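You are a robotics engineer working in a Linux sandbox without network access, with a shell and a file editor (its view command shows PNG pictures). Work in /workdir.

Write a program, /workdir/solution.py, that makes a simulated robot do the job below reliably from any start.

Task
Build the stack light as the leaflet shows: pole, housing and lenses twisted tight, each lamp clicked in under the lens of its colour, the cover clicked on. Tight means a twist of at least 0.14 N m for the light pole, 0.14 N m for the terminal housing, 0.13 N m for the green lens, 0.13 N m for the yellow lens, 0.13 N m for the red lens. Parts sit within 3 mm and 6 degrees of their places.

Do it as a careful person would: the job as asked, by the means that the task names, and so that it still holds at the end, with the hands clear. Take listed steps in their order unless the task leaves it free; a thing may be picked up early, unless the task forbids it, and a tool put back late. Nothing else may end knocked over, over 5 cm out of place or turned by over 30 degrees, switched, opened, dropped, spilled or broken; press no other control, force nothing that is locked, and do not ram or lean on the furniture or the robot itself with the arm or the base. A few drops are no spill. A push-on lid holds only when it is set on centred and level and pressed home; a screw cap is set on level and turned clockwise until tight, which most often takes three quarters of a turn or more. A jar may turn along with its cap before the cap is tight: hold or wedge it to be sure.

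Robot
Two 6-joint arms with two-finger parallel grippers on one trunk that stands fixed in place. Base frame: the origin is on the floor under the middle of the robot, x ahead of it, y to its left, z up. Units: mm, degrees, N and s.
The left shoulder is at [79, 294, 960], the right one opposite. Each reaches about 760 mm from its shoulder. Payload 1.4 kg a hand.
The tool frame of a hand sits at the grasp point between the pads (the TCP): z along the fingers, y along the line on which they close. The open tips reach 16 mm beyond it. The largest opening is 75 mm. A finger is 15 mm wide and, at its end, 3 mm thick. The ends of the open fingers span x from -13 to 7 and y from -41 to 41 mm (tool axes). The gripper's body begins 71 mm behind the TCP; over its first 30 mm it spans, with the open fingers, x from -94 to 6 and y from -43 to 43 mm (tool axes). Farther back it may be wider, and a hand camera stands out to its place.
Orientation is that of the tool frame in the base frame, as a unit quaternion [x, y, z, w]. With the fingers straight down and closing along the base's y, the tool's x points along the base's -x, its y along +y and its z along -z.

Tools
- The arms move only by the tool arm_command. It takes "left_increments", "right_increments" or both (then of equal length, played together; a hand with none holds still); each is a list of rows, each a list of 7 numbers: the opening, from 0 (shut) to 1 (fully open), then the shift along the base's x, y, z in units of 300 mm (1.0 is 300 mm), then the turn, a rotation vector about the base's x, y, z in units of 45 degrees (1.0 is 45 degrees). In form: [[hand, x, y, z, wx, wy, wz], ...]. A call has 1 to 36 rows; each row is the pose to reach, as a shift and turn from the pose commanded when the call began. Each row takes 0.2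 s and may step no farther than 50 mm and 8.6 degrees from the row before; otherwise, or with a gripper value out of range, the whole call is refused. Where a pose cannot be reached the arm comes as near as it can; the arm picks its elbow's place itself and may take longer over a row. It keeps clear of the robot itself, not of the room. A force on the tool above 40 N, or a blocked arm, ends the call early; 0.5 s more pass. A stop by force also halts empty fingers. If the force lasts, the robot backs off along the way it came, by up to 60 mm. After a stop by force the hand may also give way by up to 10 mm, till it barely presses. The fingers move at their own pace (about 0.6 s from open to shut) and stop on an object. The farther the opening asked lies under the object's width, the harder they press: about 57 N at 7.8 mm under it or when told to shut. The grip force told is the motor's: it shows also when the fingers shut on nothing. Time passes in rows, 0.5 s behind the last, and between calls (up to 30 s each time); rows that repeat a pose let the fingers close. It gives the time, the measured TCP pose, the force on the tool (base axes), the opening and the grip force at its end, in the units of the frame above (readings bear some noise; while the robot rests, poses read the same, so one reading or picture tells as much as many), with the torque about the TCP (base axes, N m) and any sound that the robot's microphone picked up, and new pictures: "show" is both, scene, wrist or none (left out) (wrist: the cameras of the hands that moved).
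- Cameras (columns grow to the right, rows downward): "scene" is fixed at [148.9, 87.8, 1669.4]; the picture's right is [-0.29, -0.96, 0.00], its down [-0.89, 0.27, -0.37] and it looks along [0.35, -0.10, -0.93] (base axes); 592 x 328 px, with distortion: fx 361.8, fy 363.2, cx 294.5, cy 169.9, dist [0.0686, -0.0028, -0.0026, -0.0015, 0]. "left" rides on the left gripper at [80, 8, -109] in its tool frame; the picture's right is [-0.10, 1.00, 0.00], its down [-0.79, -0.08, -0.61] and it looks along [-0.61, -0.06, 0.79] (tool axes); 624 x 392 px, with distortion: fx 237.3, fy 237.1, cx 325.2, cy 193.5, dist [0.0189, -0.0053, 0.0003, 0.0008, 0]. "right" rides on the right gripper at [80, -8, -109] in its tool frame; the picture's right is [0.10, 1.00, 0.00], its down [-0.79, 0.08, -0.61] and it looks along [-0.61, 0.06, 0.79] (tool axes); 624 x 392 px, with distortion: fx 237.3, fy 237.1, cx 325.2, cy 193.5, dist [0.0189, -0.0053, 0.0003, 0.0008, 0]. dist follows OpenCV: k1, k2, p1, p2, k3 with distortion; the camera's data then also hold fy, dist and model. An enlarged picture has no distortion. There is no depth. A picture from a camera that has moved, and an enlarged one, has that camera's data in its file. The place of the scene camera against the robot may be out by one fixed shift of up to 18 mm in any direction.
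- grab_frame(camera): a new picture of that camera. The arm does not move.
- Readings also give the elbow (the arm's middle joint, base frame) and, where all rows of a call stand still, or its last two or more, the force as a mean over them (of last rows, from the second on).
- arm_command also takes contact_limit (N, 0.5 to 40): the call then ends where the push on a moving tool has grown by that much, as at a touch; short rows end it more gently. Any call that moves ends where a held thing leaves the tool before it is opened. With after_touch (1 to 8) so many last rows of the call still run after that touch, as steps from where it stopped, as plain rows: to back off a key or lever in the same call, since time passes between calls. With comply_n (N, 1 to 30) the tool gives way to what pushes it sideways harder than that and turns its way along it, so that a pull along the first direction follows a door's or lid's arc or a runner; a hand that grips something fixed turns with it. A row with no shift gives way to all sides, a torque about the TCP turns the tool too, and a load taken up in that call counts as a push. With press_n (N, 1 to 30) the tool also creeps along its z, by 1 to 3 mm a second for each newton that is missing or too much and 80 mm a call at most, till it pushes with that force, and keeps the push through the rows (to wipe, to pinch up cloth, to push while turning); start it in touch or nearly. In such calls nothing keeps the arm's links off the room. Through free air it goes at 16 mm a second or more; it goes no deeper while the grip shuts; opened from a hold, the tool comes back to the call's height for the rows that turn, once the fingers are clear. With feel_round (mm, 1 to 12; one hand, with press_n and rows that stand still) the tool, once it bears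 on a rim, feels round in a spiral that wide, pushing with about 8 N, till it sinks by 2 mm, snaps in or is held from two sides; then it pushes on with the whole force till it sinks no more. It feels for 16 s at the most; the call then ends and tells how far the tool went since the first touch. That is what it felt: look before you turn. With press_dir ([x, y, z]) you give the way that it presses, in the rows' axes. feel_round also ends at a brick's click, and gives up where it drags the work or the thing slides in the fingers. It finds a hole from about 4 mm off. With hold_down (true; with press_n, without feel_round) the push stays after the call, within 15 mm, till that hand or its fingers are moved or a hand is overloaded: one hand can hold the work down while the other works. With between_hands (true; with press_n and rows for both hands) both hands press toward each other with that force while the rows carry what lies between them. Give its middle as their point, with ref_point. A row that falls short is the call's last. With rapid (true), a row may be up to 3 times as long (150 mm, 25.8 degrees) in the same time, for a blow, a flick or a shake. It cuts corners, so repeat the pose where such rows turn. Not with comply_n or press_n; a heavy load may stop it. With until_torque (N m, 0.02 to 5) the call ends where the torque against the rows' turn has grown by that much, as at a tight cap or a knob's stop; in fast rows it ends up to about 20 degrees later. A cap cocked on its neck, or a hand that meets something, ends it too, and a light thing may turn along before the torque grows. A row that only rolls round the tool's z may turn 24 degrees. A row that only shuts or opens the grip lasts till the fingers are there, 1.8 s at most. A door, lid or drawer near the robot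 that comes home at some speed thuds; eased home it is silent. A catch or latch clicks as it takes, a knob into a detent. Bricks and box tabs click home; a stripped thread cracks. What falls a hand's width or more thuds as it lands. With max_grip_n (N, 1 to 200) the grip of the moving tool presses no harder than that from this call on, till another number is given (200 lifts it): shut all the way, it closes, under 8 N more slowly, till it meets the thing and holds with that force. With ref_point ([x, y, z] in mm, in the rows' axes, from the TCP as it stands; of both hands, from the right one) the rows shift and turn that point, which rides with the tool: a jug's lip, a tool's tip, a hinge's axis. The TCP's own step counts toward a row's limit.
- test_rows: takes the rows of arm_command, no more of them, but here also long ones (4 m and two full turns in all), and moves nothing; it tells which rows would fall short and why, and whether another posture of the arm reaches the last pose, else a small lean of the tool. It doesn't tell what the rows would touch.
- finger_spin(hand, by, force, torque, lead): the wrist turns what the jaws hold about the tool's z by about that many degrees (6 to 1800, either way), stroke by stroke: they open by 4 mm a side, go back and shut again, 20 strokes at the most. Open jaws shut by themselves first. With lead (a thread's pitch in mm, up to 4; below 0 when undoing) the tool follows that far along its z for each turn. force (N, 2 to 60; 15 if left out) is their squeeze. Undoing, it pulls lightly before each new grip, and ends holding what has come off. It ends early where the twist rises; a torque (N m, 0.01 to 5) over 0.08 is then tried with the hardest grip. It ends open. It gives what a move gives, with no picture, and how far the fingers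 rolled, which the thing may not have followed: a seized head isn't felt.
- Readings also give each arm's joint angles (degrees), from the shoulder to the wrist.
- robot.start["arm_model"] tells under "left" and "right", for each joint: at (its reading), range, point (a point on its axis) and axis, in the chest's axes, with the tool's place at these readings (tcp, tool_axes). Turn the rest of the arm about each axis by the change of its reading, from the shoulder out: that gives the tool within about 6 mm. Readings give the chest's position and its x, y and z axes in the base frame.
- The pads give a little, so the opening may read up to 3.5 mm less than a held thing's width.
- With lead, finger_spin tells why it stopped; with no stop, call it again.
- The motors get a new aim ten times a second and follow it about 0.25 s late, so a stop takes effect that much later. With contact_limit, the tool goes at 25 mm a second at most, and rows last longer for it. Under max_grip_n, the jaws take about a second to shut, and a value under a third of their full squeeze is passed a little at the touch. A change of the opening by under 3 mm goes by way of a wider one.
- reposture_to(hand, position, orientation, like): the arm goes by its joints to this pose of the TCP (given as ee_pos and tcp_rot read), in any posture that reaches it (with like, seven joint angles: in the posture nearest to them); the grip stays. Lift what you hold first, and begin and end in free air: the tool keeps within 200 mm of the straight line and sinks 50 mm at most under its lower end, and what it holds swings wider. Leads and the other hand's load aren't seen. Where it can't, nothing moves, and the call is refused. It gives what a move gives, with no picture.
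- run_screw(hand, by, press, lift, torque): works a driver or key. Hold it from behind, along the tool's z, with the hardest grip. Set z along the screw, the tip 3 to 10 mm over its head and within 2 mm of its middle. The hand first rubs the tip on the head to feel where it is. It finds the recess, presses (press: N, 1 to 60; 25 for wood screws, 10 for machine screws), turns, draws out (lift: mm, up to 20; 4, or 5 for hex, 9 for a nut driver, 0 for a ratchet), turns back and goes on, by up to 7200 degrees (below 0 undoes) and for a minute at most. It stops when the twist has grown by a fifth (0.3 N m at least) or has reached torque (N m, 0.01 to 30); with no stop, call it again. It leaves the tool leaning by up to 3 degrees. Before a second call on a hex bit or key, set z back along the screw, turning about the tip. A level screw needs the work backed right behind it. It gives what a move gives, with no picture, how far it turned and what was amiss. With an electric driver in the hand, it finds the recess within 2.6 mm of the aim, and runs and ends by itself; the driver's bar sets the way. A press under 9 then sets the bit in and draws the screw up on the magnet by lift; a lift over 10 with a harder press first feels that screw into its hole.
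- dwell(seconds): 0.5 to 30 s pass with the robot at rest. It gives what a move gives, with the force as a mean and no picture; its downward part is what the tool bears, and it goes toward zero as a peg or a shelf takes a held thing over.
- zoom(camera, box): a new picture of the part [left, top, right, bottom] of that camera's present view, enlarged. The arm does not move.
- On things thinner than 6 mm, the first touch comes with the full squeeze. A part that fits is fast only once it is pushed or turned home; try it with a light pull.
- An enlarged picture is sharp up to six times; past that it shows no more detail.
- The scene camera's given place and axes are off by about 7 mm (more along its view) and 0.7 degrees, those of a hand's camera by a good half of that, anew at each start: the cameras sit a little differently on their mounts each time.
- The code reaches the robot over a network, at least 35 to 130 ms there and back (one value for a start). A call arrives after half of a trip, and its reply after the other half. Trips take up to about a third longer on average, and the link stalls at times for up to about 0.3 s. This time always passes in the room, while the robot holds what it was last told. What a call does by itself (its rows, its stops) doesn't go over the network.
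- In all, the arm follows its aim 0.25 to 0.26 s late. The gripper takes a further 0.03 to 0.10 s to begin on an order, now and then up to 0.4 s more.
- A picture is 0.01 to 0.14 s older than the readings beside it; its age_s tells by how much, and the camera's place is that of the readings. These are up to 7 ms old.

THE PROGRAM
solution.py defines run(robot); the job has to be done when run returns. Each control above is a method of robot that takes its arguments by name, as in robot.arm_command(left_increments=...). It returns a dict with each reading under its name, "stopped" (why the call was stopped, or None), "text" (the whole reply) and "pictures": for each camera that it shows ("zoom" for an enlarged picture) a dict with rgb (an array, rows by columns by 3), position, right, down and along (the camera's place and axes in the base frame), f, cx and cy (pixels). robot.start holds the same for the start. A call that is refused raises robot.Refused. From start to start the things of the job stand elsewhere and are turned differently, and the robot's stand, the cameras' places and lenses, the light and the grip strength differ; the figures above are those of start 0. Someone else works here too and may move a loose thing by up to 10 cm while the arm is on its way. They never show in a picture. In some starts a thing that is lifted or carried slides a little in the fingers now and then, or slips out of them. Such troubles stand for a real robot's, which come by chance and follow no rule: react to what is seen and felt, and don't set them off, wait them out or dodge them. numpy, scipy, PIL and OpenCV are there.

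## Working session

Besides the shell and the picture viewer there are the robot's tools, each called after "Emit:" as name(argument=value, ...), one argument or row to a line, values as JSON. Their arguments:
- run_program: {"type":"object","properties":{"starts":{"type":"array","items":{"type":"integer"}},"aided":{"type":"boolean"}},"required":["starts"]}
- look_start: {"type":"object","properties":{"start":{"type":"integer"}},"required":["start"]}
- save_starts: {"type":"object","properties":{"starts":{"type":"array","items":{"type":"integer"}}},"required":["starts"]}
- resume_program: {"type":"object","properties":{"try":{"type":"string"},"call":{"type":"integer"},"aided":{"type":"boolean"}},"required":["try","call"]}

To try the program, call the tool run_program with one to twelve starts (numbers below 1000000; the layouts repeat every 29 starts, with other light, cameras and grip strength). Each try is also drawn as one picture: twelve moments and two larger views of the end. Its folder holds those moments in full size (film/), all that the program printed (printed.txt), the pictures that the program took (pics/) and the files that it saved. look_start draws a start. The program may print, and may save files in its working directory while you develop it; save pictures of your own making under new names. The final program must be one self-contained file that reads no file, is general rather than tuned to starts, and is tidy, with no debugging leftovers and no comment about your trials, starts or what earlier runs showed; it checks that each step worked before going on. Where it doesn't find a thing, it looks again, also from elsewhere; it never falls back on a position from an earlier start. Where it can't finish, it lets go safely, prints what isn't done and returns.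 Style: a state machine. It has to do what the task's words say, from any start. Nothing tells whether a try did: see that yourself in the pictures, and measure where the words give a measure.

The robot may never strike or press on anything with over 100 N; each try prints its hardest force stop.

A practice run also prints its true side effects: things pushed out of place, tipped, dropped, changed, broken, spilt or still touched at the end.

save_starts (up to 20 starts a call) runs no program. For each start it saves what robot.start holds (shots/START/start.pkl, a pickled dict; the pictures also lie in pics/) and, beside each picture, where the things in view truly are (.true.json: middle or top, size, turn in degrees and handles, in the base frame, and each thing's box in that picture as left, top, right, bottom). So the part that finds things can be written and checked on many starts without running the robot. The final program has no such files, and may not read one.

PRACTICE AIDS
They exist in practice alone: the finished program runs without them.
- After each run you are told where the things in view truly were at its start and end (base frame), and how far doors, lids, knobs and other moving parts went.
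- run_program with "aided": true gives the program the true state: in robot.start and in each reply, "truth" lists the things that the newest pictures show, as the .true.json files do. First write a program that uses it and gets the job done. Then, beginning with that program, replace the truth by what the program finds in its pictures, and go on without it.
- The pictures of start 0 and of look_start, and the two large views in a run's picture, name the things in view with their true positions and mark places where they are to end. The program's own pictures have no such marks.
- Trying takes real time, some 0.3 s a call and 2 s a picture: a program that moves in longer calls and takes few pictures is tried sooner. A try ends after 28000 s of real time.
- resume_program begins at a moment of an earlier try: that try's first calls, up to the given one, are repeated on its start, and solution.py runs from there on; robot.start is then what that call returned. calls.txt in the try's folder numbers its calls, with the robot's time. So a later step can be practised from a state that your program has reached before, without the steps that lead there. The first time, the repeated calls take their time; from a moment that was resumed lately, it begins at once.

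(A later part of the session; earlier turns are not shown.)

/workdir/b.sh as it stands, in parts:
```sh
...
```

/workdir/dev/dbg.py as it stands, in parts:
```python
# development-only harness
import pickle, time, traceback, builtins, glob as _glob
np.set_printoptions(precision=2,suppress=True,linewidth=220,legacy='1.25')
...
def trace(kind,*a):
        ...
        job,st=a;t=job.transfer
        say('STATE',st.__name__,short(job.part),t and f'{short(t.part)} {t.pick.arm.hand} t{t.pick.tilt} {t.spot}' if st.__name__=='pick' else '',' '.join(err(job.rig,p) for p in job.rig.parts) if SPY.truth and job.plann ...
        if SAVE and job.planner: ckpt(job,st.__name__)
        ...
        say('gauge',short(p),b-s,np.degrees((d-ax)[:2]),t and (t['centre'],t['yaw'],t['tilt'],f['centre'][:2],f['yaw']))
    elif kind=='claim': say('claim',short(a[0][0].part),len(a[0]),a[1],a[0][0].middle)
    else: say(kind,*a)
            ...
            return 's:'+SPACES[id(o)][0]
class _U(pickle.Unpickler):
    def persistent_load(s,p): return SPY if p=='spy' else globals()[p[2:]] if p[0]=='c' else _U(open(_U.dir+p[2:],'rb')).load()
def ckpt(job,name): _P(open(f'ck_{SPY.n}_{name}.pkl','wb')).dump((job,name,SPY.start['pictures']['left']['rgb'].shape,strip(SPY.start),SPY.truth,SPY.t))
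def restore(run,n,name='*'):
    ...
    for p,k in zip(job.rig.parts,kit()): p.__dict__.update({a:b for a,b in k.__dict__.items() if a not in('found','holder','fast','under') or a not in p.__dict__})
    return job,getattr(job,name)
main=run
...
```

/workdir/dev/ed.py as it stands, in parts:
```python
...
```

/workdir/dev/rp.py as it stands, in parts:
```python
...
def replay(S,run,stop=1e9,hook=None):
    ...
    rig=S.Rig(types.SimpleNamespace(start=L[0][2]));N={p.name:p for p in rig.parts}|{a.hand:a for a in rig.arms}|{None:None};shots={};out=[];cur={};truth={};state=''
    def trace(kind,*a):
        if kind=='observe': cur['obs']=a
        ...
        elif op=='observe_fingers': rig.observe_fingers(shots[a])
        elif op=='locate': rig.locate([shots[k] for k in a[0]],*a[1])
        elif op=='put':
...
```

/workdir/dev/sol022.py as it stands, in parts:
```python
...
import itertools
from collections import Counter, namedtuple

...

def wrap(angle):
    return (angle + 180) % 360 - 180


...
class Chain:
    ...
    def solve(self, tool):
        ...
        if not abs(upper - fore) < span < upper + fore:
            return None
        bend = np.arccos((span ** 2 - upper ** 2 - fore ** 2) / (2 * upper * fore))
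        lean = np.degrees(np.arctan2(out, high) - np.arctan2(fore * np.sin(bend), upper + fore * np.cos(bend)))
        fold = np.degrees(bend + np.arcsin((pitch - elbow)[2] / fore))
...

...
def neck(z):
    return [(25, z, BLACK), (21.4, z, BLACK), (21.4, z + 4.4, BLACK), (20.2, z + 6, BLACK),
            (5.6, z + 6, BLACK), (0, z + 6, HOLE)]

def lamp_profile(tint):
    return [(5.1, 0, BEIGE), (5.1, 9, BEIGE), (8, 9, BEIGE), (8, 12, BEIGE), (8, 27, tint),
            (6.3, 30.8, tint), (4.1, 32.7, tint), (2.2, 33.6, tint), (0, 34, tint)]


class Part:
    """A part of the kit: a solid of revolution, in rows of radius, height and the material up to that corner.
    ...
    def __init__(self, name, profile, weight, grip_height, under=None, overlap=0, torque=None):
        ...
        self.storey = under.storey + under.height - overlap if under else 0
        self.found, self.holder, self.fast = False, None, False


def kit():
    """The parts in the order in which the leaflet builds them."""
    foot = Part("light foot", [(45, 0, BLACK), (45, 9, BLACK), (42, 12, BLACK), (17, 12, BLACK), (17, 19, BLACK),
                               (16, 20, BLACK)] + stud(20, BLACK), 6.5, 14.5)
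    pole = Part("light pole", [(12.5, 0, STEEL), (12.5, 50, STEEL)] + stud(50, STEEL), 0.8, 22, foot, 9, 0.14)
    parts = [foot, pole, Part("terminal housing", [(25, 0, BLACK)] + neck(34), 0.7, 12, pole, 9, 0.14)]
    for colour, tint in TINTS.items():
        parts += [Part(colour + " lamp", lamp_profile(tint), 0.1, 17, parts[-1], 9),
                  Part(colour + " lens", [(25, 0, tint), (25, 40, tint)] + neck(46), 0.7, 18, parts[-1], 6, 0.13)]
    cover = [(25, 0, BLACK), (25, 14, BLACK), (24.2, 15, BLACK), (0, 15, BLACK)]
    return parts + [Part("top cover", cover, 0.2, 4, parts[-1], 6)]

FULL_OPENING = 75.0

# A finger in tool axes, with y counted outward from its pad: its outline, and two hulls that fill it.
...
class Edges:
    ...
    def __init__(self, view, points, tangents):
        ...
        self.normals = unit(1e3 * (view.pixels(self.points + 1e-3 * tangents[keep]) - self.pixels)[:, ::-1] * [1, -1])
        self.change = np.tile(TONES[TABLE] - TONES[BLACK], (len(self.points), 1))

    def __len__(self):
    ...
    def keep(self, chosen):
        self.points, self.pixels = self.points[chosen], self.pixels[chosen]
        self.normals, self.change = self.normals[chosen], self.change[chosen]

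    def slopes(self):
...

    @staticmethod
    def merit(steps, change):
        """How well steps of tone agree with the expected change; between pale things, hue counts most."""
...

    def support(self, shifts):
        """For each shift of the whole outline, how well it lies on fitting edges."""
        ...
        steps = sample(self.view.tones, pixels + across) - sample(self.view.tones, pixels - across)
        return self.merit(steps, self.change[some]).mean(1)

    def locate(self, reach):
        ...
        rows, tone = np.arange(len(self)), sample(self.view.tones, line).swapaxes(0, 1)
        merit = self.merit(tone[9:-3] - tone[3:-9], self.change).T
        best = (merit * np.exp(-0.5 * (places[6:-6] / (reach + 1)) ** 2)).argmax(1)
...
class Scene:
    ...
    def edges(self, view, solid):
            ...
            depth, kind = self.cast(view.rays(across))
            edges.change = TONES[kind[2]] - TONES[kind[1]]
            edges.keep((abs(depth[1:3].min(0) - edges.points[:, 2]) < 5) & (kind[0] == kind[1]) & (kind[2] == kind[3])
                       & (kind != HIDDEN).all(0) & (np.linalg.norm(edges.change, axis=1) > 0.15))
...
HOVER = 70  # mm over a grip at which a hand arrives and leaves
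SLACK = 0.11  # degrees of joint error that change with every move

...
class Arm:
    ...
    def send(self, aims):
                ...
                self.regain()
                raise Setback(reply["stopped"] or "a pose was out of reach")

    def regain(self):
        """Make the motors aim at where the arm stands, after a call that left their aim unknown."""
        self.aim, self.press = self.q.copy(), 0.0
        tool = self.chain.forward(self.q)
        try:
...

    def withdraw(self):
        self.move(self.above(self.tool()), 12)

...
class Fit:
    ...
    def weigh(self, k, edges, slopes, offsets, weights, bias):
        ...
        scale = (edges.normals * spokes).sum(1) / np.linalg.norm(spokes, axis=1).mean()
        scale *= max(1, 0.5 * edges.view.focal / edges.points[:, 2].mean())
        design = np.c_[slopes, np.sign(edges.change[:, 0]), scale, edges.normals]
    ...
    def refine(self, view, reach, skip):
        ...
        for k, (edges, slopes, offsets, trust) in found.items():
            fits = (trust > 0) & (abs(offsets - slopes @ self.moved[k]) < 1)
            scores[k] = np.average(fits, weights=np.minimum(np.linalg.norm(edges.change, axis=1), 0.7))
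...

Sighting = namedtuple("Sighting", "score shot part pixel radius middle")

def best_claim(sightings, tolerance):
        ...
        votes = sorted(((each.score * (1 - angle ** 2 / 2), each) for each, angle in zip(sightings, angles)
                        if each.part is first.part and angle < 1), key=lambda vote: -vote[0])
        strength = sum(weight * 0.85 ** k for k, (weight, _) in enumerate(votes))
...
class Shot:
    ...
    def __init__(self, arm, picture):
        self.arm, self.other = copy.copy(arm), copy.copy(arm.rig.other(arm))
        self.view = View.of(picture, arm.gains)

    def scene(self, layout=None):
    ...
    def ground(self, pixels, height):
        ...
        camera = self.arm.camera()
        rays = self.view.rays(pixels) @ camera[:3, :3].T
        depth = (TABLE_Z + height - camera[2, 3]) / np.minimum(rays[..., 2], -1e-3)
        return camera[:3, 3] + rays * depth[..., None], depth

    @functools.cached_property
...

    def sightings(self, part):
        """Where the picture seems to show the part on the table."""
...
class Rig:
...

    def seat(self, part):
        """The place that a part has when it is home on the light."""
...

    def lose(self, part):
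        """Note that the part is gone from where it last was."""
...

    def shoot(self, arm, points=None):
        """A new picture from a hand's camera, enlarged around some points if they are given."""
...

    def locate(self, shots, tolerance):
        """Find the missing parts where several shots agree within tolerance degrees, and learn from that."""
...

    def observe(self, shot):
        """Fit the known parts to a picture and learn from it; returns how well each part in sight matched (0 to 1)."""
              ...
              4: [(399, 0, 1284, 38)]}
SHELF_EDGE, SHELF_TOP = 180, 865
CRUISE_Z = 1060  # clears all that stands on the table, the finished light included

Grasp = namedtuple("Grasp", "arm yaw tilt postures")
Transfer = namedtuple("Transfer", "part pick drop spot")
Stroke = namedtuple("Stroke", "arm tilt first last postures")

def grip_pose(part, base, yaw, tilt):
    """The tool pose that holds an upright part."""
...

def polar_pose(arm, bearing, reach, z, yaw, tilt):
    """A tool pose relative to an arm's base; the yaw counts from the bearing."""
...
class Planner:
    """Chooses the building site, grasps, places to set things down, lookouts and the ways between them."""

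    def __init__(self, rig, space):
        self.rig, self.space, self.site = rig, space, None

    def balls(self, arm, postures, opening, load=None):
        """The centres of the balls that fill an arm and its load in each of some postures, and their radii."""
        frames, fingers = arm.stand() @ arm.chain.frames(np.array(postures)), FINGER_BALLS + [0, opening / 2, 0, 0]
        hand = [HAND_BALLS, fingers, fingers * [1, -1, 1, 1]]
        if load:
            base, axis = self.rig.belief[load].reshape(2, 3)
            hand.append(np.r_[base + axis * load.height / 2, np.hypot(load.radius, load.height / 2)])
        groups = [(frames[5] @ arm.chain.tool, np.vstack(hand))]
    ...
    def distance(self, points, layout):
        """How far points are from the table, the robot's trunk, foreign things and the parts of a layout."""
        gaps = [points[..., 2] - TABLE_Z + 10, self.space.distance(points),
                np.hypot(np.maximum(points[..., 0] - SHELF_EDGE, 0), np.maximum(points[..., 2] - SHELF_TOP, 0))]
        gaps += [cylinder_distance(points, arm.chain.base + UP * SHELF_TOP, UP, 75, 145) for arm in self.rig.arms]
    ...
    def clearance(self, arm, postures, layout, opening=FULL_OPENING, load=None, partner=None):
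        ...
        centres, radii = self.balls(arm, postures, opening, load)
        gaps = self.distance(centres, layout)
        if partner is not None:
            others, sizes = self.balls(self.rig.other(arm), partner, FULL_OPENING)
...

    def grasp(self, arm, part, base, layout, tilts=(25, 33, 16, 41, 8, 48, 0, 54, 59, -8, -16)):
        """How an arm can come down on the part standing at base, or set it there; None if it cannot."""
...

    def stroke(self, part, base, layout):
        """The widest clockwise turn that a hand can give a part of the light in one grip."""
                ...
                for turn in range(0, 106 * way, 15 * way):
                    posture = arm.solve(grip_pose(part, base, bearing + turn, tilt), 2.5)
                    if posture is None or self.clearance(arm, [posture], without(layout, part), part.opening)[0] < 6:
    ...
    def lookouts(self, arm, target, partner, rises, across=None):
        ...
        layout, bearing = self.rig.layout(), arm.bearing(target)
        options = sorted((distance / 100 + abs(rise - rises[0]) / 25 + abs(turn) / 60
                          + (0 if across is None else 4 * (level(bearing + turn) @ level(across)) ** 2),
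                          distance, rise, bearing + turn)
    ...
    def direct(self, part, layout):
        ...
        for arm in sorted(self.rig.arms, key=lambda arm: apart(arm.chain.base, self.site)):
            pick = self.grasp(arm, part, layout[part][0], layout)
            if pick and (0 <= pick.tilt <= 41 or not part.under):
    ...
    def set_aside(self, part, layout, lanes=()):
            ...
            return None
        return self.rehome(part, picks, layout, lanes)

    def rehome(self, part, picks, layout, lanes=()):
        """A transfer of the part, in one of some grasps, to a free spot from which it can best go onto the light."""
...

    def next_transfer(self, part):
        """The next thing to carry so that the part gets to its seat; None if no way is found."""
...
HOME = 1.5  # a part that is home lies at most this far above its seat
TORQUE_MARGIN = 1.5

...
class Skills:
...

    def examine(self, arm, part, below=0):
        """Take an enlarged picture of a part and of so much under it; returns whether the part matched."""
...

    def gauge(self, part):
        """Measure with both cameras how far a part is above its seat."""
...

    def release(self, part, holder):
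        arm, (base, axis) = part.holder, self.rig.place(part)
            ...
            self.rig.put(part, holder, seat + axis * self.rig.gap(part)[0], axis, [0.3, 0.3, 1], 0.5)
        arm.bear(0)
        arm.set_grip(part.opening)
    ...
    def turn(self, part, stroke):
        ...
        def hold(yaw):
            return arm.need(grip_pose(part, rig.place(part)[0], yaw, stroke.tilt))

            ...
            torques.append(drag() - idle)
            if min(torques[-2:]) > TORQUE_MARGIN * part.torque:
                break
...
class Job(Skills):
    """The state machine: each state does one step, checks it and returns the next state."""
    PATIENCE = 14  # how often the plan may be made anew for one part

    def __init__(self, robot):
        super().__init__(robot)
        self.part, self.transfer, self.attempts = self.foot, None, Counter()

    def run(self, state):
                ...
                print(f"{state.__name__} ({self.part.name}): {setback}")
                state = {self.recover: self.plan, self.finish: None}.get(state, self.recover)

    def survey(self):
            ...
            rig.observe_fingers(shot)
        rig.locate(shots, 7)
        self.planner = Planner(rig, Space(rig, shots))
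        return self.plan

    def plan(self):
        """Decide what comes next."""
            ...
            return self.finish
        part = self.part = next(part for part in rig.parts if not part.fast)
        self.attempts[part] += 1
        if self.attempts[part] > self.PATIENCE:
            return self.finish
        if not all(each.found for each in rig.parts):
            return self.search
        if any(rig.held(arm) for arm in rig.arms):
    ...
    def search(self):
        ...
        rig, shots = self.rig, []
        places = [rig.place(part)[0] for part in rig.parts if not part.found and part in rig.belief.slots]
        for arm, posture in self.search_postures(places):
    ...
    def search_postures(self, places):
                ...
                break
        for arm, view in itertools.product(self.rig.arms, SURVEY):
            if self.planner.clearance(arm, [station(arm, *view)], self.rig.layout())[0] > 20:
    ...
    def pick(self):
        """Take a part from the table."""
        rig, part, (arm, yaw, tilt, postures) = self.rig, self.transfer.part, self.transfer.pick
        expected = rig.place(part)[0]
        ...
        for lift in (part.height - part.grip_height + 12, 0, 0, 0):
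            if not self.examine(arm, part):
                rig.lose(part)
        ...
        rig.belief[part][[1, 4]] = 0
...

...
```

```bash
cd /workdir; cp -r src dev/src022; cd dev; cat > e1.py <<'E'
from ed import *
# ---- geometry / shapes
between('b','def lamp_profile','class Part','''def lamp_profile(tint):
    return [(5.1, 0, BEIGE), (5.1, 9, BEIGE), (7.85, 9, BEIGE), (7.85, 12, BEIGE), (7.85, 27, tint),
            (6.05, 30.6, tint), (3.9, 32.5, tint), (2.1, 33.5, tint), (0, 34, tint)]


''')
sub('b','''    return [(25, z, BLACK), (21.4''','''    return [(25.05, z, BLACK), (21.4''')
sub('b','[(25, 0, BLACK)] + neck(34)','[(25.05, 0, BLACK)] + neck(34)')
sub('b','[(25, 0, tint), (25, 40, tint)]','[(25.05, 0, tint), (25.05, 40, tint)]')
sub('b','cover = [(25, 0, BLACK), (25, 14, BLACK)','cover = [(25.05, 0, BLACK), (25.05, 14, BLACK)')
sub('b','''        self.found, self.holder, self.fast = False, None, False
''','''        self.found, self.holder, self.fast = False, None, False

    def middle(self, base, axis):
        return base + axis * self.height / 2

    def stature(self, axis):
        """How high its middle is over the table when it rests there with this axis."""
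        return self.radius if lies(axis) else self.height / 2

    def resting(self, spot, axis):
        """Its place when it rests on the table with its middle over a spot."""
        return np.r_[spot[:2], TABLE_Z + self.stature(axis)] - axis * self.height / 2, axis
''')
sub('a','''def wrap(angle):''','''def lies(axis):
    return abs(axis[2]) < 0.5


def wrap(angle):''')
sub('b','''FULL_OPENING = 75.0
''','''LYING = [level(angle) for angle in range(0, 360, 30)]
RESTS = [UP, -UP] + LYING  # the axes that a fallen part may have
FULL_OPENING = 75.0
''')
# ---- edges
sub('b','''        self.change = np.tile(TONES[TABLE] - TONES[BLACK], (len(self.points), 1))
''','''        self.change, self.shiny = np.tile(TONES[TABLE] - TONES[BLACK], (len(self), 1)), np.zeros(len(self), bool)
''')
sub('b','''        self.points, self.pixels = self.points[chosen], self.pixels[chosen]
        self.normals, self.change = self.normals[chosen], self.change[chosen]
''','''        self.points, self.pixels, self.normals = self.points[chosen], self.pixels[chosen], self.normals[chosen]
        self.change, self.shiny = self.change[chosen], self.shiny[chosen]

    def density(self):
        """How many pixels make a millimetre."""
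        return self.view.focal / self.points[:, 2].mean()
''')
between('b','''    @staticmethod
    def merit''','    def support','''    def merit(self, steps, some=slice(None)):
        """How well steps of tone suit the edges. Between pale things hue counts most; metal may mirror anything."""
        sharpness = self.shiny[some] * 0.8 * np.tanh(np.linalg.norm(steps, axis=2) / 0.25)
        stress = np.where(abs(self.change[some, :1]) < 0.25, [0.25, 1, 1], 1)
        steps, change = steps * stress, self.change[some] * stress
        size = np.linalg.norm(change, axis=1)
        along = (steps * change).sum(2) / size
        agreement = np.tanh(1.8 * along / size) * np.clip(along / (np.linalg.norm(steps, axis=2) + 0.02), 0, 1)
        return np.maximum(agreement, sharpness)

''')
sub('b','self.merit(steps, self.change[some])','self.merit(steps, some)')
sub('b','self.merit(tone[9:-3] - tone[3:-9], self.change)','self.merit(tone[9:-3] - tone[3:-9])')
sub('b','''            edges.change = TONES[kind[2]] - TONES[kind[1]]
''','''            edges.change, edges.shiny = TONES[kind[2]] - TONES[kind[1]], np.isin(kind, (STEEL, BEIGE)).any(0)
''')
sub('d','max(1, 0.5 * edges.view.focal / edges.points[:, 2].mean())','max(1, 0.5 * edges.density())')
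sub('d','(abs(offsets - slopes @ self.moved[k]) < 1)','(abs(offsets - slopes @ self.moved[k]) < max(1, 0.35 * edges.density()))')
# ---- arm
sub('c','''                raise Setback(reply["stopped"] or "a pose was out of reach")
''','''                raise Setback(reply["stopped"] or "a pose was out of reach")
        if self.q[2] < STRETCHED:
            self.rig.call("dwell", seconds=0.5)
''')
sub('c','''SLACK = 0.11''','''STRETCHED = 50  # degrees of elbow bend under which the arm swings on after a move
SLACK = 0.11''')
# ---- sightings
sub('e','"score shot part pixel radius middle")','"score shot part pixel radius middle axis")')
sub('e','''if each.part is first.part and angle < 1), key=lambda vote: -vote[0])''','''if each.part is first.part and each.axis is first.axis and angle < 1),
                       key=lambda vote: -vote[0])''')
sub('e','''        self.view = View.of(picture, arm.gains)
''','''        self.view, self.sighted = View.of(picture, arm.gains), {}
''')
sub('e','''        rays = self.view.rays(pixels)
        clear =''','''        rays = self.view.rays(pixels)
        if not self.view.contains(self.pixels(part.middle(*layout[part]))):
            return False
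        clear =''')
between('e','    def sightings(self, part):','def trace','''    def blobs(self, part):
        """The pixels and radii of the patches that have about the part's colour and size."""
        shades = [part.profile[1, 2] if part.radius > 10 else part.profile[-1, 2]] + [BLACK] * int(part.radius > 20)
        thickness = inset(grown(grown(np.isin(self.materials, shades), 1), -1))
        rows, columns = np.nonzero((thickness > 1) & (thickness == cv2.dilate(thickness, np.ones((9, 9)))))
        peaks, thickness, found = np.c_[columns, rows], thickness[rows, columns], []
        radii = part.radius * self.view.focal / self.ground(peaks, part.height / 2)[1]
        for k in np.argsort(-thickness):
            if (0.3 < thickness[k] / radii[k] < 1.6 and radii[k] > part.radius * self.view.focal / 800
                    and all(apart(peaks[k], other) > 0.7 * radii[k] for other, _ in found)):
                found.append((peaks[k], radii[k]))
        return found

    def sightings(self, part, axes):
        """Where the picture seems to show the part resting on the table with one of these axes."""
        found = []
        for (pixel, radius), axis in itertools.product(self.blobs(part), axes):
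            for reach in (int(radius) + 4, 3):
                score, shift = self.likeness(part, *part.resting(self.ground(pixel, part.stature(axis))[0], axis), reach)
                pixel = pixel + shift
                if score < 0.12:
                    break
            else:
                found = [each for each in found if each.axis is not axis or apart(each.pixel, pixel) > radius / 2]
                found.append(Sighting(score, self, part, pixel, radius, self.ground(pixel, part.stature(axis))[0], axis))
        return found


''')
between('e','    def lose(self, part):','    def shoot','''    def rest(self, part, spot, axis, spread):
        """Believe the part to rest on the table within spread mm of a spot; if it lies, it may be turned a little."""
        self.put(part, None, *part.resting(spot, axis), [spread, spread, 0.05], 0.05)
        swivel = 0.2 * np.cross(UP, axis)
        self.belief.loosen(part, np.r_[-swivel * part.height / 2, swivel][None])

    def lose(self, part):
        """Note that the part is gone from where it last was."""
        self.rest(part, self.middle(part), UP, 0)
        part.found = part.fast = False

''')
sub('e','''    def seat(self, part):''','''    def middle(self, part):
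        return part.middle(*self.place(part))

    def seat(self, part):''')
between('e','    def locate(self, shots','    def observe(self','''    def locate(self, shots, axes, tolerance):
        """Find missing parts where several shots agree within tolerance degrees, learn from that and return them."""
        missing, accepted = [part for part in self.parts if not part.found], []
        for part, shot in itertools.product(missing, shots):
            if part not in shot.sighted:
                scene = shot.scene(self.layout())
                shot.sighted[part] = [each for each in shot.sightings(part, axes)
                                      if scene.cast(shot.view.rays(each.pixel))[1] == TABLE]
        while sightings := [each for part in missing if not part.found for shot in shots for each in shot.sighted[part]]:
            claim, strength = best_claim(sightings, tolerance)
            if strength < 0.6:
                break
            trace('claim', claim, strength, sightings, tolerance)
            self.rest(claim[0].part, claim[0].middle, claim[0].axis, 40)
            accepted += claim
            for used, part in itertools.product(claim, missing):
                used.shot.sighted[part] = [each for each in used.shot.sighted[part]
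                                           if apart(each.pixel, used.pixel) > 1.2 * used.radius]
        if accepted:
            self.belief.learn(lambda: np.ravel([each.shot.pixels(self.middle(each.part)) - each.pixel
                                                for each in accepted]) / 2)
            for shot in shots:
                shot.arm.unsettle(0.0)
                self.observe(shot)
                shot.arm.unsettle(0.0)
        return [part for part in missing if part.found]

    def identify(self, shot, part):
        """Tell from an enlarged picture how a part rests; it is missing if it matches in no way."""
        before, middle, trials = self.belief.saved(), self.middle(part), []
        for axis in RESTS:
            self.belief.restore(before)
            self.rest(part, middle, axis, 6)
            trials.append((self.observe(shot).get(part, 0), self.belief.saved()))
        score, best = max(trials, key=lambda trial: trial[0])
        self.belief.restore(best)
        trace('identify', np.array([trial[0] for trial in trials]), self.belief[part], self.observe(shot).get(part))
        if score < Fit.MATCH:
            self.lose(part)

''')
# ---- planning
sub('g','''Grasp = namedtuple("Grasp", "arm yaw tilt postures")
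Transfer = namedtuple("Transfer", "part pick drop spot")''','''STEEP = (48, 54, 59, -31, -36, -42)  # tilts of the tool that lie a quarter turn from one another
TILTS = (25, 33, 16, 41, 8, 0, -8, -16) + STEEP

# The slant of a grasp is the tilt that the tool has when the part stands upright in it.
Grasp = namedtuple("Grasp", "arm yaw tilt slant postures")
Transfer = namedtuple("Transfer", "part pick drop place")''')
sub('g','''SHELF_EDGE, SHELF_TOP = 180, 865
CRUISE_Z = 1060  # clears all that stands on the table, the finished light included

''','''SHELF_EDGE, SHELF_TOP = 180, 865
MAST, MAST_RADIUS = (-45, 0), 55
CRUISE_Z = 1060  # clears all that stands on the table, the finished light included
''')
between('g','def grip_pose','def polar_pose','''def grip_pose(part, place, yaw, tilt):
    """The tool pose that holds a part: an upright one at its grip height, a fallen one just beyond its middle."""
    (base, axis), sine = place, np.sin(np.radians(tilt))
    axes = attitude(yaw + lies(axis) * wrap(2 * (heading(axis) - yaw)) / 2, tilt)
    if axis[2] > 0.5:
        tip = base + UP * part.grip_height + level(yaw) * min(part.height / 14, 3.5) * sine - axes[:, 0] * min(tilt / 8, 4)
    else:
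        tip = np.maximum(part.middle(base, axis) + 5 * axes[:, 2], [-np.inf, -np.inf, TABLE_Z + 2.5 + 7 * abs(sine)])
    return pose(axes, tip - 15 * axes[:, 2])


def slant(axis, yaw, tilt):
    return wrap(tilt + 90 * round(heading([axis[2], axis @ level(yaw)]) / 90))


def rests(grasp):
    """The axes, as near upright as may be, with which a part can be set down from a grasp."""
    if grasp.slant in TILTS:
        return [UP]
    return LYING if wrap(grasp.slant + 90) in TILTS or wrap(grasp.slant - 90) in TILTS else [-UP]


''')
sub('g','''    """Chooses the building site, grasps, places to set things down, lookouts and the ways between them."""

    def __init__(self, rig, space):
        self.rig, self.space, self.site = rig, space, None
''','''    """Chooses the building site, grasps, places to set things down, lookouts and the ways between them.

    After setbacks it leaves more to chance, so that a choice that has failed is not made over and over.
    """

    def __init__(self, rig, space):
        self.rig, self.space, self.site = rig, space, None
        self.setbacks, self.dice = 0, np.random.default_rng(0)

    def chance(self, size=None):
        return min(self.setbacks, 4) * 0.7 * self.dice.random(size)
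''')
sub('g','''        """How far points are from the table, the robot's trunk, foreign things and the parts of a layout."""
        gaps = [points[..., 2] - TABLE_Z + 10, self.space.distance(points),
''','''        """How far points are from the robot's trunk, foreign things and the parts of a layout."""
        gaps = [self.space.distance(points), apart(points, MAST) - MAST_RADIUS,
''')
sub('g','''        gaps = self.distance(centres, layout)
''','''        fingertips = radii < 5
        gaps = np.minimum(self.distance(centres, layout), centres[..., 2] - TABLE_Z + 10 * fingertips)
''')
between('g','    def grasp(self','    def stroke','''    def grasp(self, arm, part, place, layout, slants=None):
        """How an arm can come down on the part at a place, or set it there; None if it cannot."""
        bearing, axis = arm.bearing(place[0]), place[1]
        turns = wrap(heading(axis) - bearing + np.array([0, 180])) if lies(axis) else range(-96, 97, 12)
        options = sorted((abs(tilt - 26) / 8 + abs(turn) / 25 + self.chance(), tilt, bearing + turn)
                         for tilt in TILTS for turn in turns if not slants or slant(axis, bearing + turn, tilt) in slants)
        best, best_merit = None, -np.inf
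        for cost, tilt, yaw in options:
            if 11 - cost <= best_merit:
                break
            tool, postures = grip_pose(part, place, yaw, tilt), []
            for lift in (0, HOVER / 2, HOVER):
                postures.append(arm.solve(shifted(tool, UP * lift), 2))
                if postures[-1] is None:
                    break
            else:
                room = self.clearance(arm, postures, without(layout, part), part.opening).min()
                if room > 3 and min(room, 11) - cost > best_merit:
                    best, best_merit = Grasp(arm, yaw, tilt, slant(axis, yaw, tilt), postures), min(room, 11) - cost
        return best

    def grasps(self, part, layout, slants=None):
        found = [self.grasp(arm, part, layout[part], layout, slants) for arm in self.rig.arms]
        return sorted((grasp for grasp in found if grasp), key=lambda grasp: abs(grasp.tilt - 26))

    def righting(self, part, layout):
        """The grasps in which a fallen part can be turned a quarter turn toward upright."""
        return self.grasps(part, layout, STEEP if lies(layout[part][1]) else [wrap(tilt + 180) for tilt in STEEP])

''')
sub('g','arm.solve(grip_pose(part, base, bearing + turn, tilt), 2.5)','arm.solve(grip_pose(part, (base, UP), bearing + turn, tilt), 2.5)')
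sub('g','''abs(rise - rises[0]) / 25 + abs(turn) / 60
''','''abs(rise - rises[0]) / 25 + abs(turn) / 60 + self.chance()
''')
between('g','''            pick = self.grasp(arm, part, layout[part][0], layout)''','''        return None

    def cut_off''','''            pick = self.grasp(arm, part, layout[part], layout)
            if pick and (0 <= pick.slant <= 41 or not part.under):
                drop = self.grasp(arm, part, (self.seat(part), UP), layout, [pick.slant])
                if drop:
                    return Transfer(part, pick, drop, None if part.under else (self.site, UP))
''')
sub('g','''        return self.rehome(part, picks, layout, lanes)
''','''        return self.rehome(part, self.righting(part, layout), layout, lanes) or self.rehome(part, picks, layout, lanes)
''')
between('g','    def rehome','    def next_transfer','''    def free_spots(self, part, layout, lanes):
        """Spots for the part that are out of some grasps' lanes, the handiest first."""
        spots = self.space.spots(part.radius + 18)
        crowd = {**self.future(self.rig.parts[1], {}), **without(layout, part)}
        gaps = np.min([cylinder_distance(spots + 10 * UP, *place, other.radius, other.height) for other, place in crowd.items()]
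                      + [apart(spots, self.site) - (80 if part.under else 0)], axis=0) - part.radius
        reaches = np.array([apart(spots, arm.chain.base) for arm in self.rig.arms])
        costs = np.maximum(abs(reaches - 440) - 70, 0).sum(0) / 4 - np.minimum(gaps, 70) + 15 * self.chance(len(spots))
        tried = [layout[part][0]]
        for spot in spots[gaps > 20][np.argsort(costs[gaps > 20])]:
            if len(tried) <= 80 and apart(spot, tried).min() > 28 and all(
                    self.clearance(lane.arm, lane.postures, {part: (spot, UP)}).min()
                    >= min(self.clearance(lane.arm, lane.postures, {}).min(), 15) for lane in lanes):
                tried.append(spot)
                yield spot

    def rehome(self, part, picks, layout, lanes=()):
        """A transfer of the part, in one of some grasps, to a place on the table from which it can best go on."""
        fallback = None
        for spot in self.free_spots(part, layout, lanes) if picks else []:
            for pick, place in ((pick, part.resting(spot, axis)) for pick in picks for axis in rests(pick)):
                drop = self.grasp(pick.arm, part, place, layout, [pick.slant])
                then = self.future(part, {**layout, part: place})
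                if drop and (self.righting(part, then) or self.direct(part, then)):
                    return Transfer(part, pick, drop, place)
                if drop and not fallback and self.grasps(part, then):
                    fallback = Transfer(part, pick, drop, place)
        return fallback

''')
# ---- job
sub('h','TORQUE_MARGIN = 1.5','TORQUE_MARGIN = 2.3  # how many times the asked twist the wrist must feel, its own friction included')
between('h','    def examine(','    def gauge','''    def close_up(self, arm, part, below=0):
        """An enlarged picture of a part and of so much under it."""
        base, axis = self.rig.place(part)
        spread = (-part.radius - 8 - below / 3, part.radius + 8 + below / 3)
        corners = box(spread, spread, (-below - part.height / 2, part.height / 2))
        return self.rig.shoot(arm, apply(pose(rot(lies(axis) * turn_between(UP, axis)), part.middle(base, axis)), corners))

    def examine(self, arm, part, below=0):
        """Look closely at a part; returns whether it matched."""
        return self.rig.track(self.close_up(arm, part, below), part).get(part, 0) > Fit.MATCH

    def vantages(self, point, rise):
        """For each arm that has one, the nearer first, a posture from which it looks down on a point."""
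        for arm in sorted(self.rig.arms, key=lambda arm: apart(arm.chain.base, point)):
            partner = [station(self.rig.other(arm), *PARK)]
            for posture in itertools.islice(self.planner.lookouts(arm, point, partner, (rise, rise + 8, rise - 8)), 1):
                yield arm, posture

    def identify(self, part):
        """Go and see how a part rests that has just been found."""
        for arm, posture in itertools.islice(self.vantages(self.rig.middle(part), 40), 1):
            self.approach(arm, [posture])
            self.rig.doubt(part, [5, 5, 0])
            self.rig.observe(self.rig.shoot(arm))
            self.rig.identify(self.close_up(arm, part, 25), part)

''')
between('h','    def release(','        arm.bear(0)','''    def release(self, part, rest=None):
        """Let go of the part: on the table, where it is to rest with this axis, or else on the light."""
        arm, rig = part.holder, self.rig
        if rest is None:
            seat, axis = rig.seat(part)
            rig.put(part, part.under, seat + axis * rig.gap(part)[0], axis, [0.3, 0.3, 1], 0.5)
        else:
            rig.rest(part, rig.middle(part), rest, 2)
''')
sub('h','self.release(part, part.under)','self.release(part)',0)
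sub('h','grip_pose(part, rig.place(part)[0], yaw, stroke.tilt)','grip_pose(part, rig.place(part), yaw, stroke.tilt)',0)
sub('h','min(torques[-2:]) > TORQUE','np.mean(torques[-2:]) > TORQUE',0)
sub('h','PATIENCE = 14','PATIENCE = 24')
sub('h','''        self.part, self.transfer, self.attempts = self.foot, None, Counter()
''','''        self.part, self.transfer, self.attempts = self.foot, None, 0
''')
sub('a','from collections import Counter, namedtuple','from collections import namedtuple')
sub('h','''                state = {self.recover''','''                self.planner.setbacks += 1
                state = {self.recover''')
sub('h','rig.locate(shots, 7)','rig.locate(shots, [UP], 7)')
sub('h','''        part = self.part = next(part for part in rig.parts if not part.fast)
        self.attempts[part] += 1
        if self.attempts[part] > self.PATIENCE:
''','''        part = next(part for part in rig.parts if not part.fast)
        if part is not self.part:
            self.part, self.attempts, planner.setbacks = part, 0, 0
        self.attempts += 1
        if self.attempts > self.PATIENCE:
''')
between('h','        places = [rig.place(part)[0] for part in rig.parts if not part.found','        for arm, view in itertools.product(self.rig.arms, SURVEY)','''        places = [rig.middle(part) for part in rig.parts if not part.found and part in rig.belief.slots]
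        for arm, posture in self.search_postures(places):
            self.approach(arm, [posture])
            shots.append(self.glance(arm))
            for part in rig.locate(shots, RESTS, 3):
                self.identify(part)
            if all(part.found for part in rig.parts):
                return self.plan
        raise Setback("a part was not found")

    def search_postures(self, places):
        for rise, place in itertools.product((54, 36), places):
            yield from self.vantages(place, rise)
''')
between('h','        rig, part, (arm, yaw, tilt, postures) = self.rig, self.transfer.part','''            trace('pickmiss''','''        rig, part, (arm, yaw, tilt, _, postures) = self.rig, self.transfer.part, self.transfer.pick
        expected = rig.middle(part)

        def hold(lift=0.0):
            return shifted(grip_pose(part, rig.place(part), yaw, tilt), UP * lift)

        arm.grip = part.opening
        self.approach(arm, postures)
        rig.doubt(part, [2, 2, 0])
        self.glance(arm, part)
        self.check_kit()
        depth = 2 * expected[2] - TABLE_Z - apply(hold(), [0, 0, 15])[2]
        for lift in (depth + 14, 0, 0, 0):
            if not self.examine(arm, part):
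                rig.lose(part)
            self.check_kit()
            if apart(rig.middle(part), expected) > 10:
                raise Setback(f"the {part.name} has moved")
''')
sub('h','''        arm.bear(-part.weight)
        arm.withdraw()
        return self.set_on if self.transfer.spot is None else self.set_down''','''        arm.withdraw(part.weight)
        return self.set_down if self.transfer.place else self.set_on''')
sub('h','''        part, (arm, _, _, postures) = self.transfer.part, self.transfer.drop
''','''        part, (arm, *_, postures) = self.transfer.part, self.transfer.drop
''')
between('h','        """Stand the held part on a free spot','        if not self.examine','''        """Set the held part down on a free spot of the table."""
        part, arm, place = self.transfer.part, self.transfer.drop.arm, self.transfer.place
        self.carry()
        arm.move(self.offer(part, *place, 10))
        self.glance(arm, part)
        arm.settle(arm.need(self.offer(part, *place, 8)), 3)
        arm.move(self.offer(part, *place, -3), 2)
        self.release(part, place[1])
''')
sub('h','(arm, yaw, _, postures) = self.rig, self.part, self.transfer.drop','(arm, yaw, *_, postures) = self.rig, self.part, self.transfer.drop')
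between('h','''            part = rig.held(arm)
            if part and arm.opening''','''        return self.plan

    def finish''','''            if rig.held(arm) and arm.opening < 5:
                rig.lose(rig.held(arm))
            part = rig.held(arm)
            if not part and arm.grip == 0:
                arm.bear(0)
                arm.set_grip(min(arm.opening + 30, FULL_OPENING))
            if self.planner.clearance(arm, [arm.posture()], rig.layout(), arm.opening, part)[0] < 20:
                arm.withdraw(part.weight if part else 0)
''')
sub('c','''    def withdraw(self):
''','''    def withdraw(self, weight=0.0):
        """Draw the hand up, with a load of this weight."""
        self.press = -weight
''')
sub('c','''        self.aim, self.press = self.q.copy(), 0.0
''','''        self.aim, self.press = self.q.copy(), min(self.press, 0.0)
''')
sub('/workdir/dev/dbg.py',"t{t.pick.tilt} {t.spot}'","t{t.pick.tilt}>{t.drop.tilt} {t.place and np.r_[t.place]}'")
sub('/workdir/dev/dbg.py',"a[1],a[0][0].middle)","a[1],a[0][0].middle,a[0][0].axis)")
sub('/workdir/dev/dbg.py',"    return job,getattr(job,name)","    if not hasattr(job.planner,'dice'): job.planner.setbacks,job.planner.dice,job.attempts,job.transfer=0,np.random.default_rng(0),0,None\n    return job,getattr(job,name)")
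sub('/workdir/dev/dbg.py',"globals()[p[2:]] if p[0]=='c'","(_Old if p=='c:Grasp' and '/022' in _U.dir else globals()[p[2:]]) if p[0]=='c'")
sub('/workdir/dev/dbg.py',"class _U(","_Old=namedtuple('Old','arm yaw tilt postures')\nclass _U(")
E
python3 e1.py; cd ..; ./b.sh; cd dev; sed -i "s/rig.locate(\[shots\[k\] for k in a\[0\]\],\*a\[1\])/rig.locate([shots[k] for k in a[0]],[S.UP] if len(a[1])==1 or len(a[1][0])==1 else S.RESTS,a[1][-1])/" rp.py
export OMP_NUM_THREADS=1 OPENBLAS_NUM_THREADS=1; time python3 rp.py v2 022_start{0,8,6,9,1,4}; python3 rs.py v2
```

```text
C h 33 score [0.82 0.88 1.  ] side 0.06±0.07 top 0.00±0.03 bot -0.04±0.02 jumps 0
C o 28 score [0.97 0.98 0.99] side 0.07±0.03 top 0.02±0.02 bot 0.04±0.03 jumps 0
C s 10 score [0.99 1.   1.  ] side 0.05±0.03 top 0.03±0.01 bot nan±nan jumps 0
C t 16 score [0.88 0.89 0.92] side -0.09±0.07 top -0.08±0.04 bot -0.06±0.04 jumps 0
F h 4 score [0.83 0.86 0.94] side 0.01±0.01 top -0.01±0.01 bot 0.01±0.01 jumps 0
F t 18 score [0.01 0.88 0.93] side -0.02±0.04 top -0.00±0.03 bot 0.01±0.06 jumps 0
H h 27 score [0.91 0.93 0.94] side 0.06±0.04 top -0.02±0.04 bot 0.03±0.03 jumps 0
H o 21 score [0.84 0.87 0.96] side 0.02±0.05 top -0.12±0.03 bot -0.05±0.03 jumps 0
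H s 84 score [0.77 0.84 0.9 ] side -0.01±0.06 top -0.05±0.04 bot -0.09±0.06 jumps 0
H t 19 score [0.72 0.78 0.83] side -0.15±0.08 top -0.11±0.06 bot -0.17±0.07 jumps 0
P h 22 score [0.85 0.87 0.93] side -0.00±0.03 top -0.06±0.04 bot -0.05±0.04 jumps 0
P o 17 score [0.94 0.95 0.98] side 0.00±0.03 top nan±nan bot -0.00±0.03 jumps 0
P s 82 score [0.82 0.88 0.95] side 0.02±0.03 top -0.09±0.11 bot -0.05±0.05 jumps 0
P t 36 score [0.9  0.92 0.95] side 0.07±0.03 top -0.04±0.06 bot -0.05±0.06 jumps 0
lamp h 98 score [0.65 0.7  0.82] side -0.04±0.04 top -0.17±0.17 bot 0.01±0.03 jumps 1
lamp o 81 score [0.76 0.87 0.93] side -0.03±0.05 top -0.01±0.02 bot -0.02±0.02 jumps 0
lamp s 30 score [0.87 0.89 0.91] side -0.03±0.02 top -0.15±0.09 bot -0.03±0.02 jumps 0
lamp t 73 score [0.77 0.87 1.  ] side -0.02±0.05 top -0.03±0.15 bot 0.00±0.05 jumps 1
lens h 89 score [0.9  0.93 0.96] side 0.07±0.04 top 0.01±0.03 bot 0.01±0.04 jumps 0
lens o 67 score [0.89 0.92 0.95] side 0.05±0.04 top 0.00±0.04 bot 0.04±0.04 jumps 0
lens s 90 score [0.82 0.87 0.93] side 0.06±0.04 top -0.03±0.06 bot -0.06±0.06 jumps 0
lens t 69 score [0.02 0.79 0.88] side 0.03±0.11 top -0.11±0.16 bot -0.04±0.07 jumps 2
low: 8/32H0.00 8/500y0.46 8/509y0.11 6/58F0.01 4/401G0.21 4/416G0.02 4/425G0.01 4/432G0.11
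jump: 8/500y17 8/510y10 6/594r2 9/506r1 4/412G4 4/423G2
real	6m2.765s
user	9m25.398s
sys	0m4.296s
```

```bash
cd /workdir/dev; cat > ck.py <<'E'
from u import *
import types,io,time,os
sys.path.insert(0,'/workdir');import solution as S
S.SPY=types.SimpleNamespace(n=0,t=0,truth={});S.LOGF=sys.stdout
def cks(run,state): return sorted(int(f.split('ck_')[1].split('_')[0]) for f in glob.glob(f'/workdir/runs/{run}/ck_*_{state}.pkl'))
E
cat > t19.py <<'E'
from ck import *
rng=np.random.default_rng(int(sys.argv[1]));res=[]
for it in range(int(sys.argv[2])):
    run=f'022_start{rng.choice([0,2,3,4,6,8,9])}';n=rng.choice(cks(run,'pick'));job,_=S.restore(run,n,'pick');rig,pl,p=job.rig,job.planner,job.part
    if p is job.foot: continue
    lay=rig.layout();m=rig.middle(p)
    while True:
        s=m+rng.normal(0,60,3)*[1,1,0]
        if pl.space.read(pl.space.margins,s)>p.radius and all(S.apart(s,b)>q.radius+np.hypot(p.radius,p.height/2) for q,(b,_) in lay.items() if q is not p): break
    ax=-S.UP if p.name=='top cover' or p.radius>20 and rng.random()<.4 else S.level(rng.uniform(0,360))
    rig.rest(p,s,ax,1);seq=[];t0=time.time();ok=False
    for k in range(9):
        t=pl.next_transfer(p)
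        if not t: break
        seq.append(f'{S.short(t.part)}{t.pick.arm.hand[0]}{t.pick.tilt}>{t.drop.tilt}')
        if not t.place: ok=True;break
        rig.rest(t.part,t.part.middle(*t.place),t.place[1],1)
    res.append((ok,len(seq),time.time()-t0))
    if not ok or it<5 or len(seq)>5: print(ok,run,n,S.short(p),s[:2].round(),'flip' if ax[2] else [round(S.wrap(S.heading(ax)-a.bearing(s))) for a in rig.arms],[round(S.apart(s,a.chain.base)) for a in rig.arms],*seq,round(time.time()-t0),'free' if pl.grasps(p,{p:rig.place(p)}) else '',round(pl.space.distance(s)),round(S.apart(s,pl.site)))
print(np.mean(res,0),len(res))
E
export OMP_NUM_THREADS=1 OPENBLAS_NUM_THREADS=1; timeout 500 python3 t19.py 0 150
```

```text
Traceback (most recent call last):
  File "/workdir/dev/t19.py", line 4, in <module>
    run=f'022_start{rng.choice([0,2,3,4,6,8,9])}';n=rng.choice(cks(run,'pick'));job,_=S.restore(run,n,'pick');rig,pl,p=job.rig,job.planner,job.part
                                                                                      ~~~~~~~~~^^^^^^^^^^^^^^
  File "/workdir/solution.py", line 2010, in restore
    job,name,shape,SPY.start,SPY.truth,SPY.t=_U(open(min(_glob.glob(_U.dir+f'ck_{n}_{name}.pkl'),key=lambda f:'plan' not in f),'rb')).load();SPY.n=n
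                                             ~~~~~~~~~~~~~~~~~~~~~~~~~~~~~~~~~~~~~~~~~~~~~~~~~~~~~~~~~~~~~~~~~~~~~~~~~~~~~~~~~~~~~~~~~~~~~^^
  File "/workdir/solution.py", line 2006, in persistent_load
    def persistent_load(s,p): return SPY if p=='spy' else (_Old if p=='c:Grasp' and '/022' in _U.dir else globals()[p[2:]]) if p[0]=='c' else _U(open(_U.dir+p[2:],'rb')).load()
                                                                                                          ~~~~~~~~~^^^^^^^
KeyError: 'Counter'
```

```bash
cd /workdir/dev; sed -i 's/^import pickle, time/from collections import Counter\nimport pickle, time/' dbg.py; ../b.sh; export OMP_NUM_THREADS=1 OPENBLAS_NUM_THREADS=1; timeout 550 python3 t19.py 0 150
```

```text
True 022_start8 514 y [602.  70.] [-44, -102] [588, 656] yl41>41 yr48>-42 yl25>25 0 free 150 254
True 022_start6 653 R [530.  43.] [-38, -102] [536, 582] Rl25>25 Rr48>-42 Rl25>25 0 free 135 258
True 022_start3 688 R [373. -65.] [-116, 158] [481, 392] Rl25>25 Rl48>-42 Rl25>25 0 free 61 168
False 022_start0 308 g [663.   1.] [-92, -145] [673, 674] 0  146 359
False 022_start9 492 r [ 502. -130.] [-56, -121] [616, 473] 0  19 327
False 022_start4 406 G [736. -67.] flip [769, 715] 0  163 472
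False 022_start8 694 R [ 643. -187.] [-33, -84] [759, 594] 0  30 472
False 022_start4 413 G [715. -96.] [163, 114] [765, 687] 0  162 469
False 022_start4 436 G [730. -23.] [179, 131] [743, 725] 0  133 448
False 022_start0 565 r [566. 214.] [-39, -95] [513, 721] 0  61 241
False 022_start0 684 C [326. 286.] flip [267, 644] Cr48>-42 Cl25>25 Cl25>25 Cl25>25 Cl25>25 Cl25>25 Cl25>25 Cl25>25 Cl25>25 5 free 86 137
False 022_start3 688 R [351. -71.] [24, -66] [471, 371] 0  40 169
False 022_start0 565 r [623. 155.] [-43, -96] [582, 724] 0  65 290
False 022_start4 763 C [704.  85.] flip [679, 750] Cl48>-42 Cl25>25 Cl25>25 Cl25>25 Cl25>25 Cl25>25 Cl25>25 Cl25>25 Cl25>25 4 free 63 396
False 022_start8 771 C [483. 129.] flip [456, 602] Cr48>-42 Cl25>25 Cl25>25 Cl25>25 Cl25>25 Cl25>25 Cl25>25 Cl25>25 Cl25>25 6 free 192 128
False 022_start2 192 H [287. -44.] [-166, 89] [412, 341] Yl25>25 Hr25>25 Hl25>25 Hl33>33 Hl25>25 Hl25>25 Hl25>25 Hl25>25 Hl25>25 11 free 65 187
False 022_start4 406 G [ 842. -102.] [-17, -58] [879, 807] 0  114 583
False 022_start0 684 C [433. 225.] flip [380, 644] Cl48>-42 Cl25>25 Cl25>25 Cl25>25 Cl25>25 Cl25>25 Cl25>25 Cl25>25 Cl25>25 5 free 142 126
False 022_start6 706 C [328. 229.] flip [277, 593] Cl25>25 Cl48>-42 Cl25>25 Cl25>25 Cl25>25 Cl25>25 Cl25>25 Cl25>25 Cl25>25 4 free 68 117
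False 022_start2 455 y [688. -52.] [-54, -105] [719, 675] 0  85 356
False 022_start8 628 r [671.  29.] [-75, -127] [668, 694] 0  124 339
True 022_start3 224 H [327. 270.] flip [268, 630] Hl48>-42 Hl25>25 Hl25>25 Hr25>25 Hl48>-42 Hl33>33 5 free 89 181
False 022_start3 366 g [ 551. -109.] [110, 49] [639, 527] 0  16 293
False 022_start3 747 C [241. 222.] flip [197, 553] Cl-16>-16 Cl48>-42 Cl25>25 Cl25>25 Cl25>25 Cl25>25 Cl25>25 Cl25>25 Cl25>25 6 free 61 152
False 022_start8 423 G [ 486. -142.] [-41, -108] [613, 454] 0  34 361
False 022_start6 706 C [399. 204.] flip [352, 607] Cl48>-42 Cl25>25 Cl25>25 Cl25>25 Cl25>25 Cl25>25 Cl25>25 Cl25>25 Cl25>25 4 free 132 142
False 022_start2 571 r [ 737. -137.] [10, -36] [806, 697] 0  107 444
False 022_start4 398 G [ 668. -234.] [169, 122] [809, 611] 0  132 520
False 022_start4 406 G [717. -50.] [166, 117] [744, 703] 0  162 448
False 022_start3 484 y [604. -37.] [126, 68] [640, 604] 0  109 304
False 022_start0 558 r [633. 191.] [100, 49] [583, 755] 0  30 303
False 022_start3 747 C [351. 183.] flip [314, 565] Cl48>-42 Cl25>25 Cl25>25 Cl25>25 Cl25>25 Cl25>25 Cl25>25 Cl25>25 Cl25>25 6 free 168 93
False 022_start2 372 G [751. -67.] flip [783, 729] 0  51 420
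False 022_start0 308 g [709.  58.] [-178, 132] [693, 741] 0  72 384
False 022_start3 688 R [403.  58.] [-2, -84] [420, 496] 0 free 132 87
False 022_start0 565 r [628. 159.] [-107, -160] [585, 730] 0  58 295
False 022_start9 292 g [ 352. -170.] [138, 56] [553, 320] 0  19 308
False 022_start9 550 R [718. -86.] [-158, 153] [763, 692] 0  83 459
False 022_start0 565 r [679. 104.] [-77, -128] [649, 739] 0  59 348
False 022_start8 694 R [ 583. -127.] [19, -39] [675, 550] 0  34 389
False 022_start8 654 r [ 464. -196.] [-170, 124] [640, 417] 0  33 410
False 022_start4 413 G [745. -47.] [125, 78] [768, 731] 0  141 472
False 022_start4 429 G [672. -11.] [-39, -91] [687, 677] 0  159 391
False 022_start6 557 r [288. 186.] [-110, 159] [255, 537] 0 free 68 65
[0.7  2.65 0.83] 133
```

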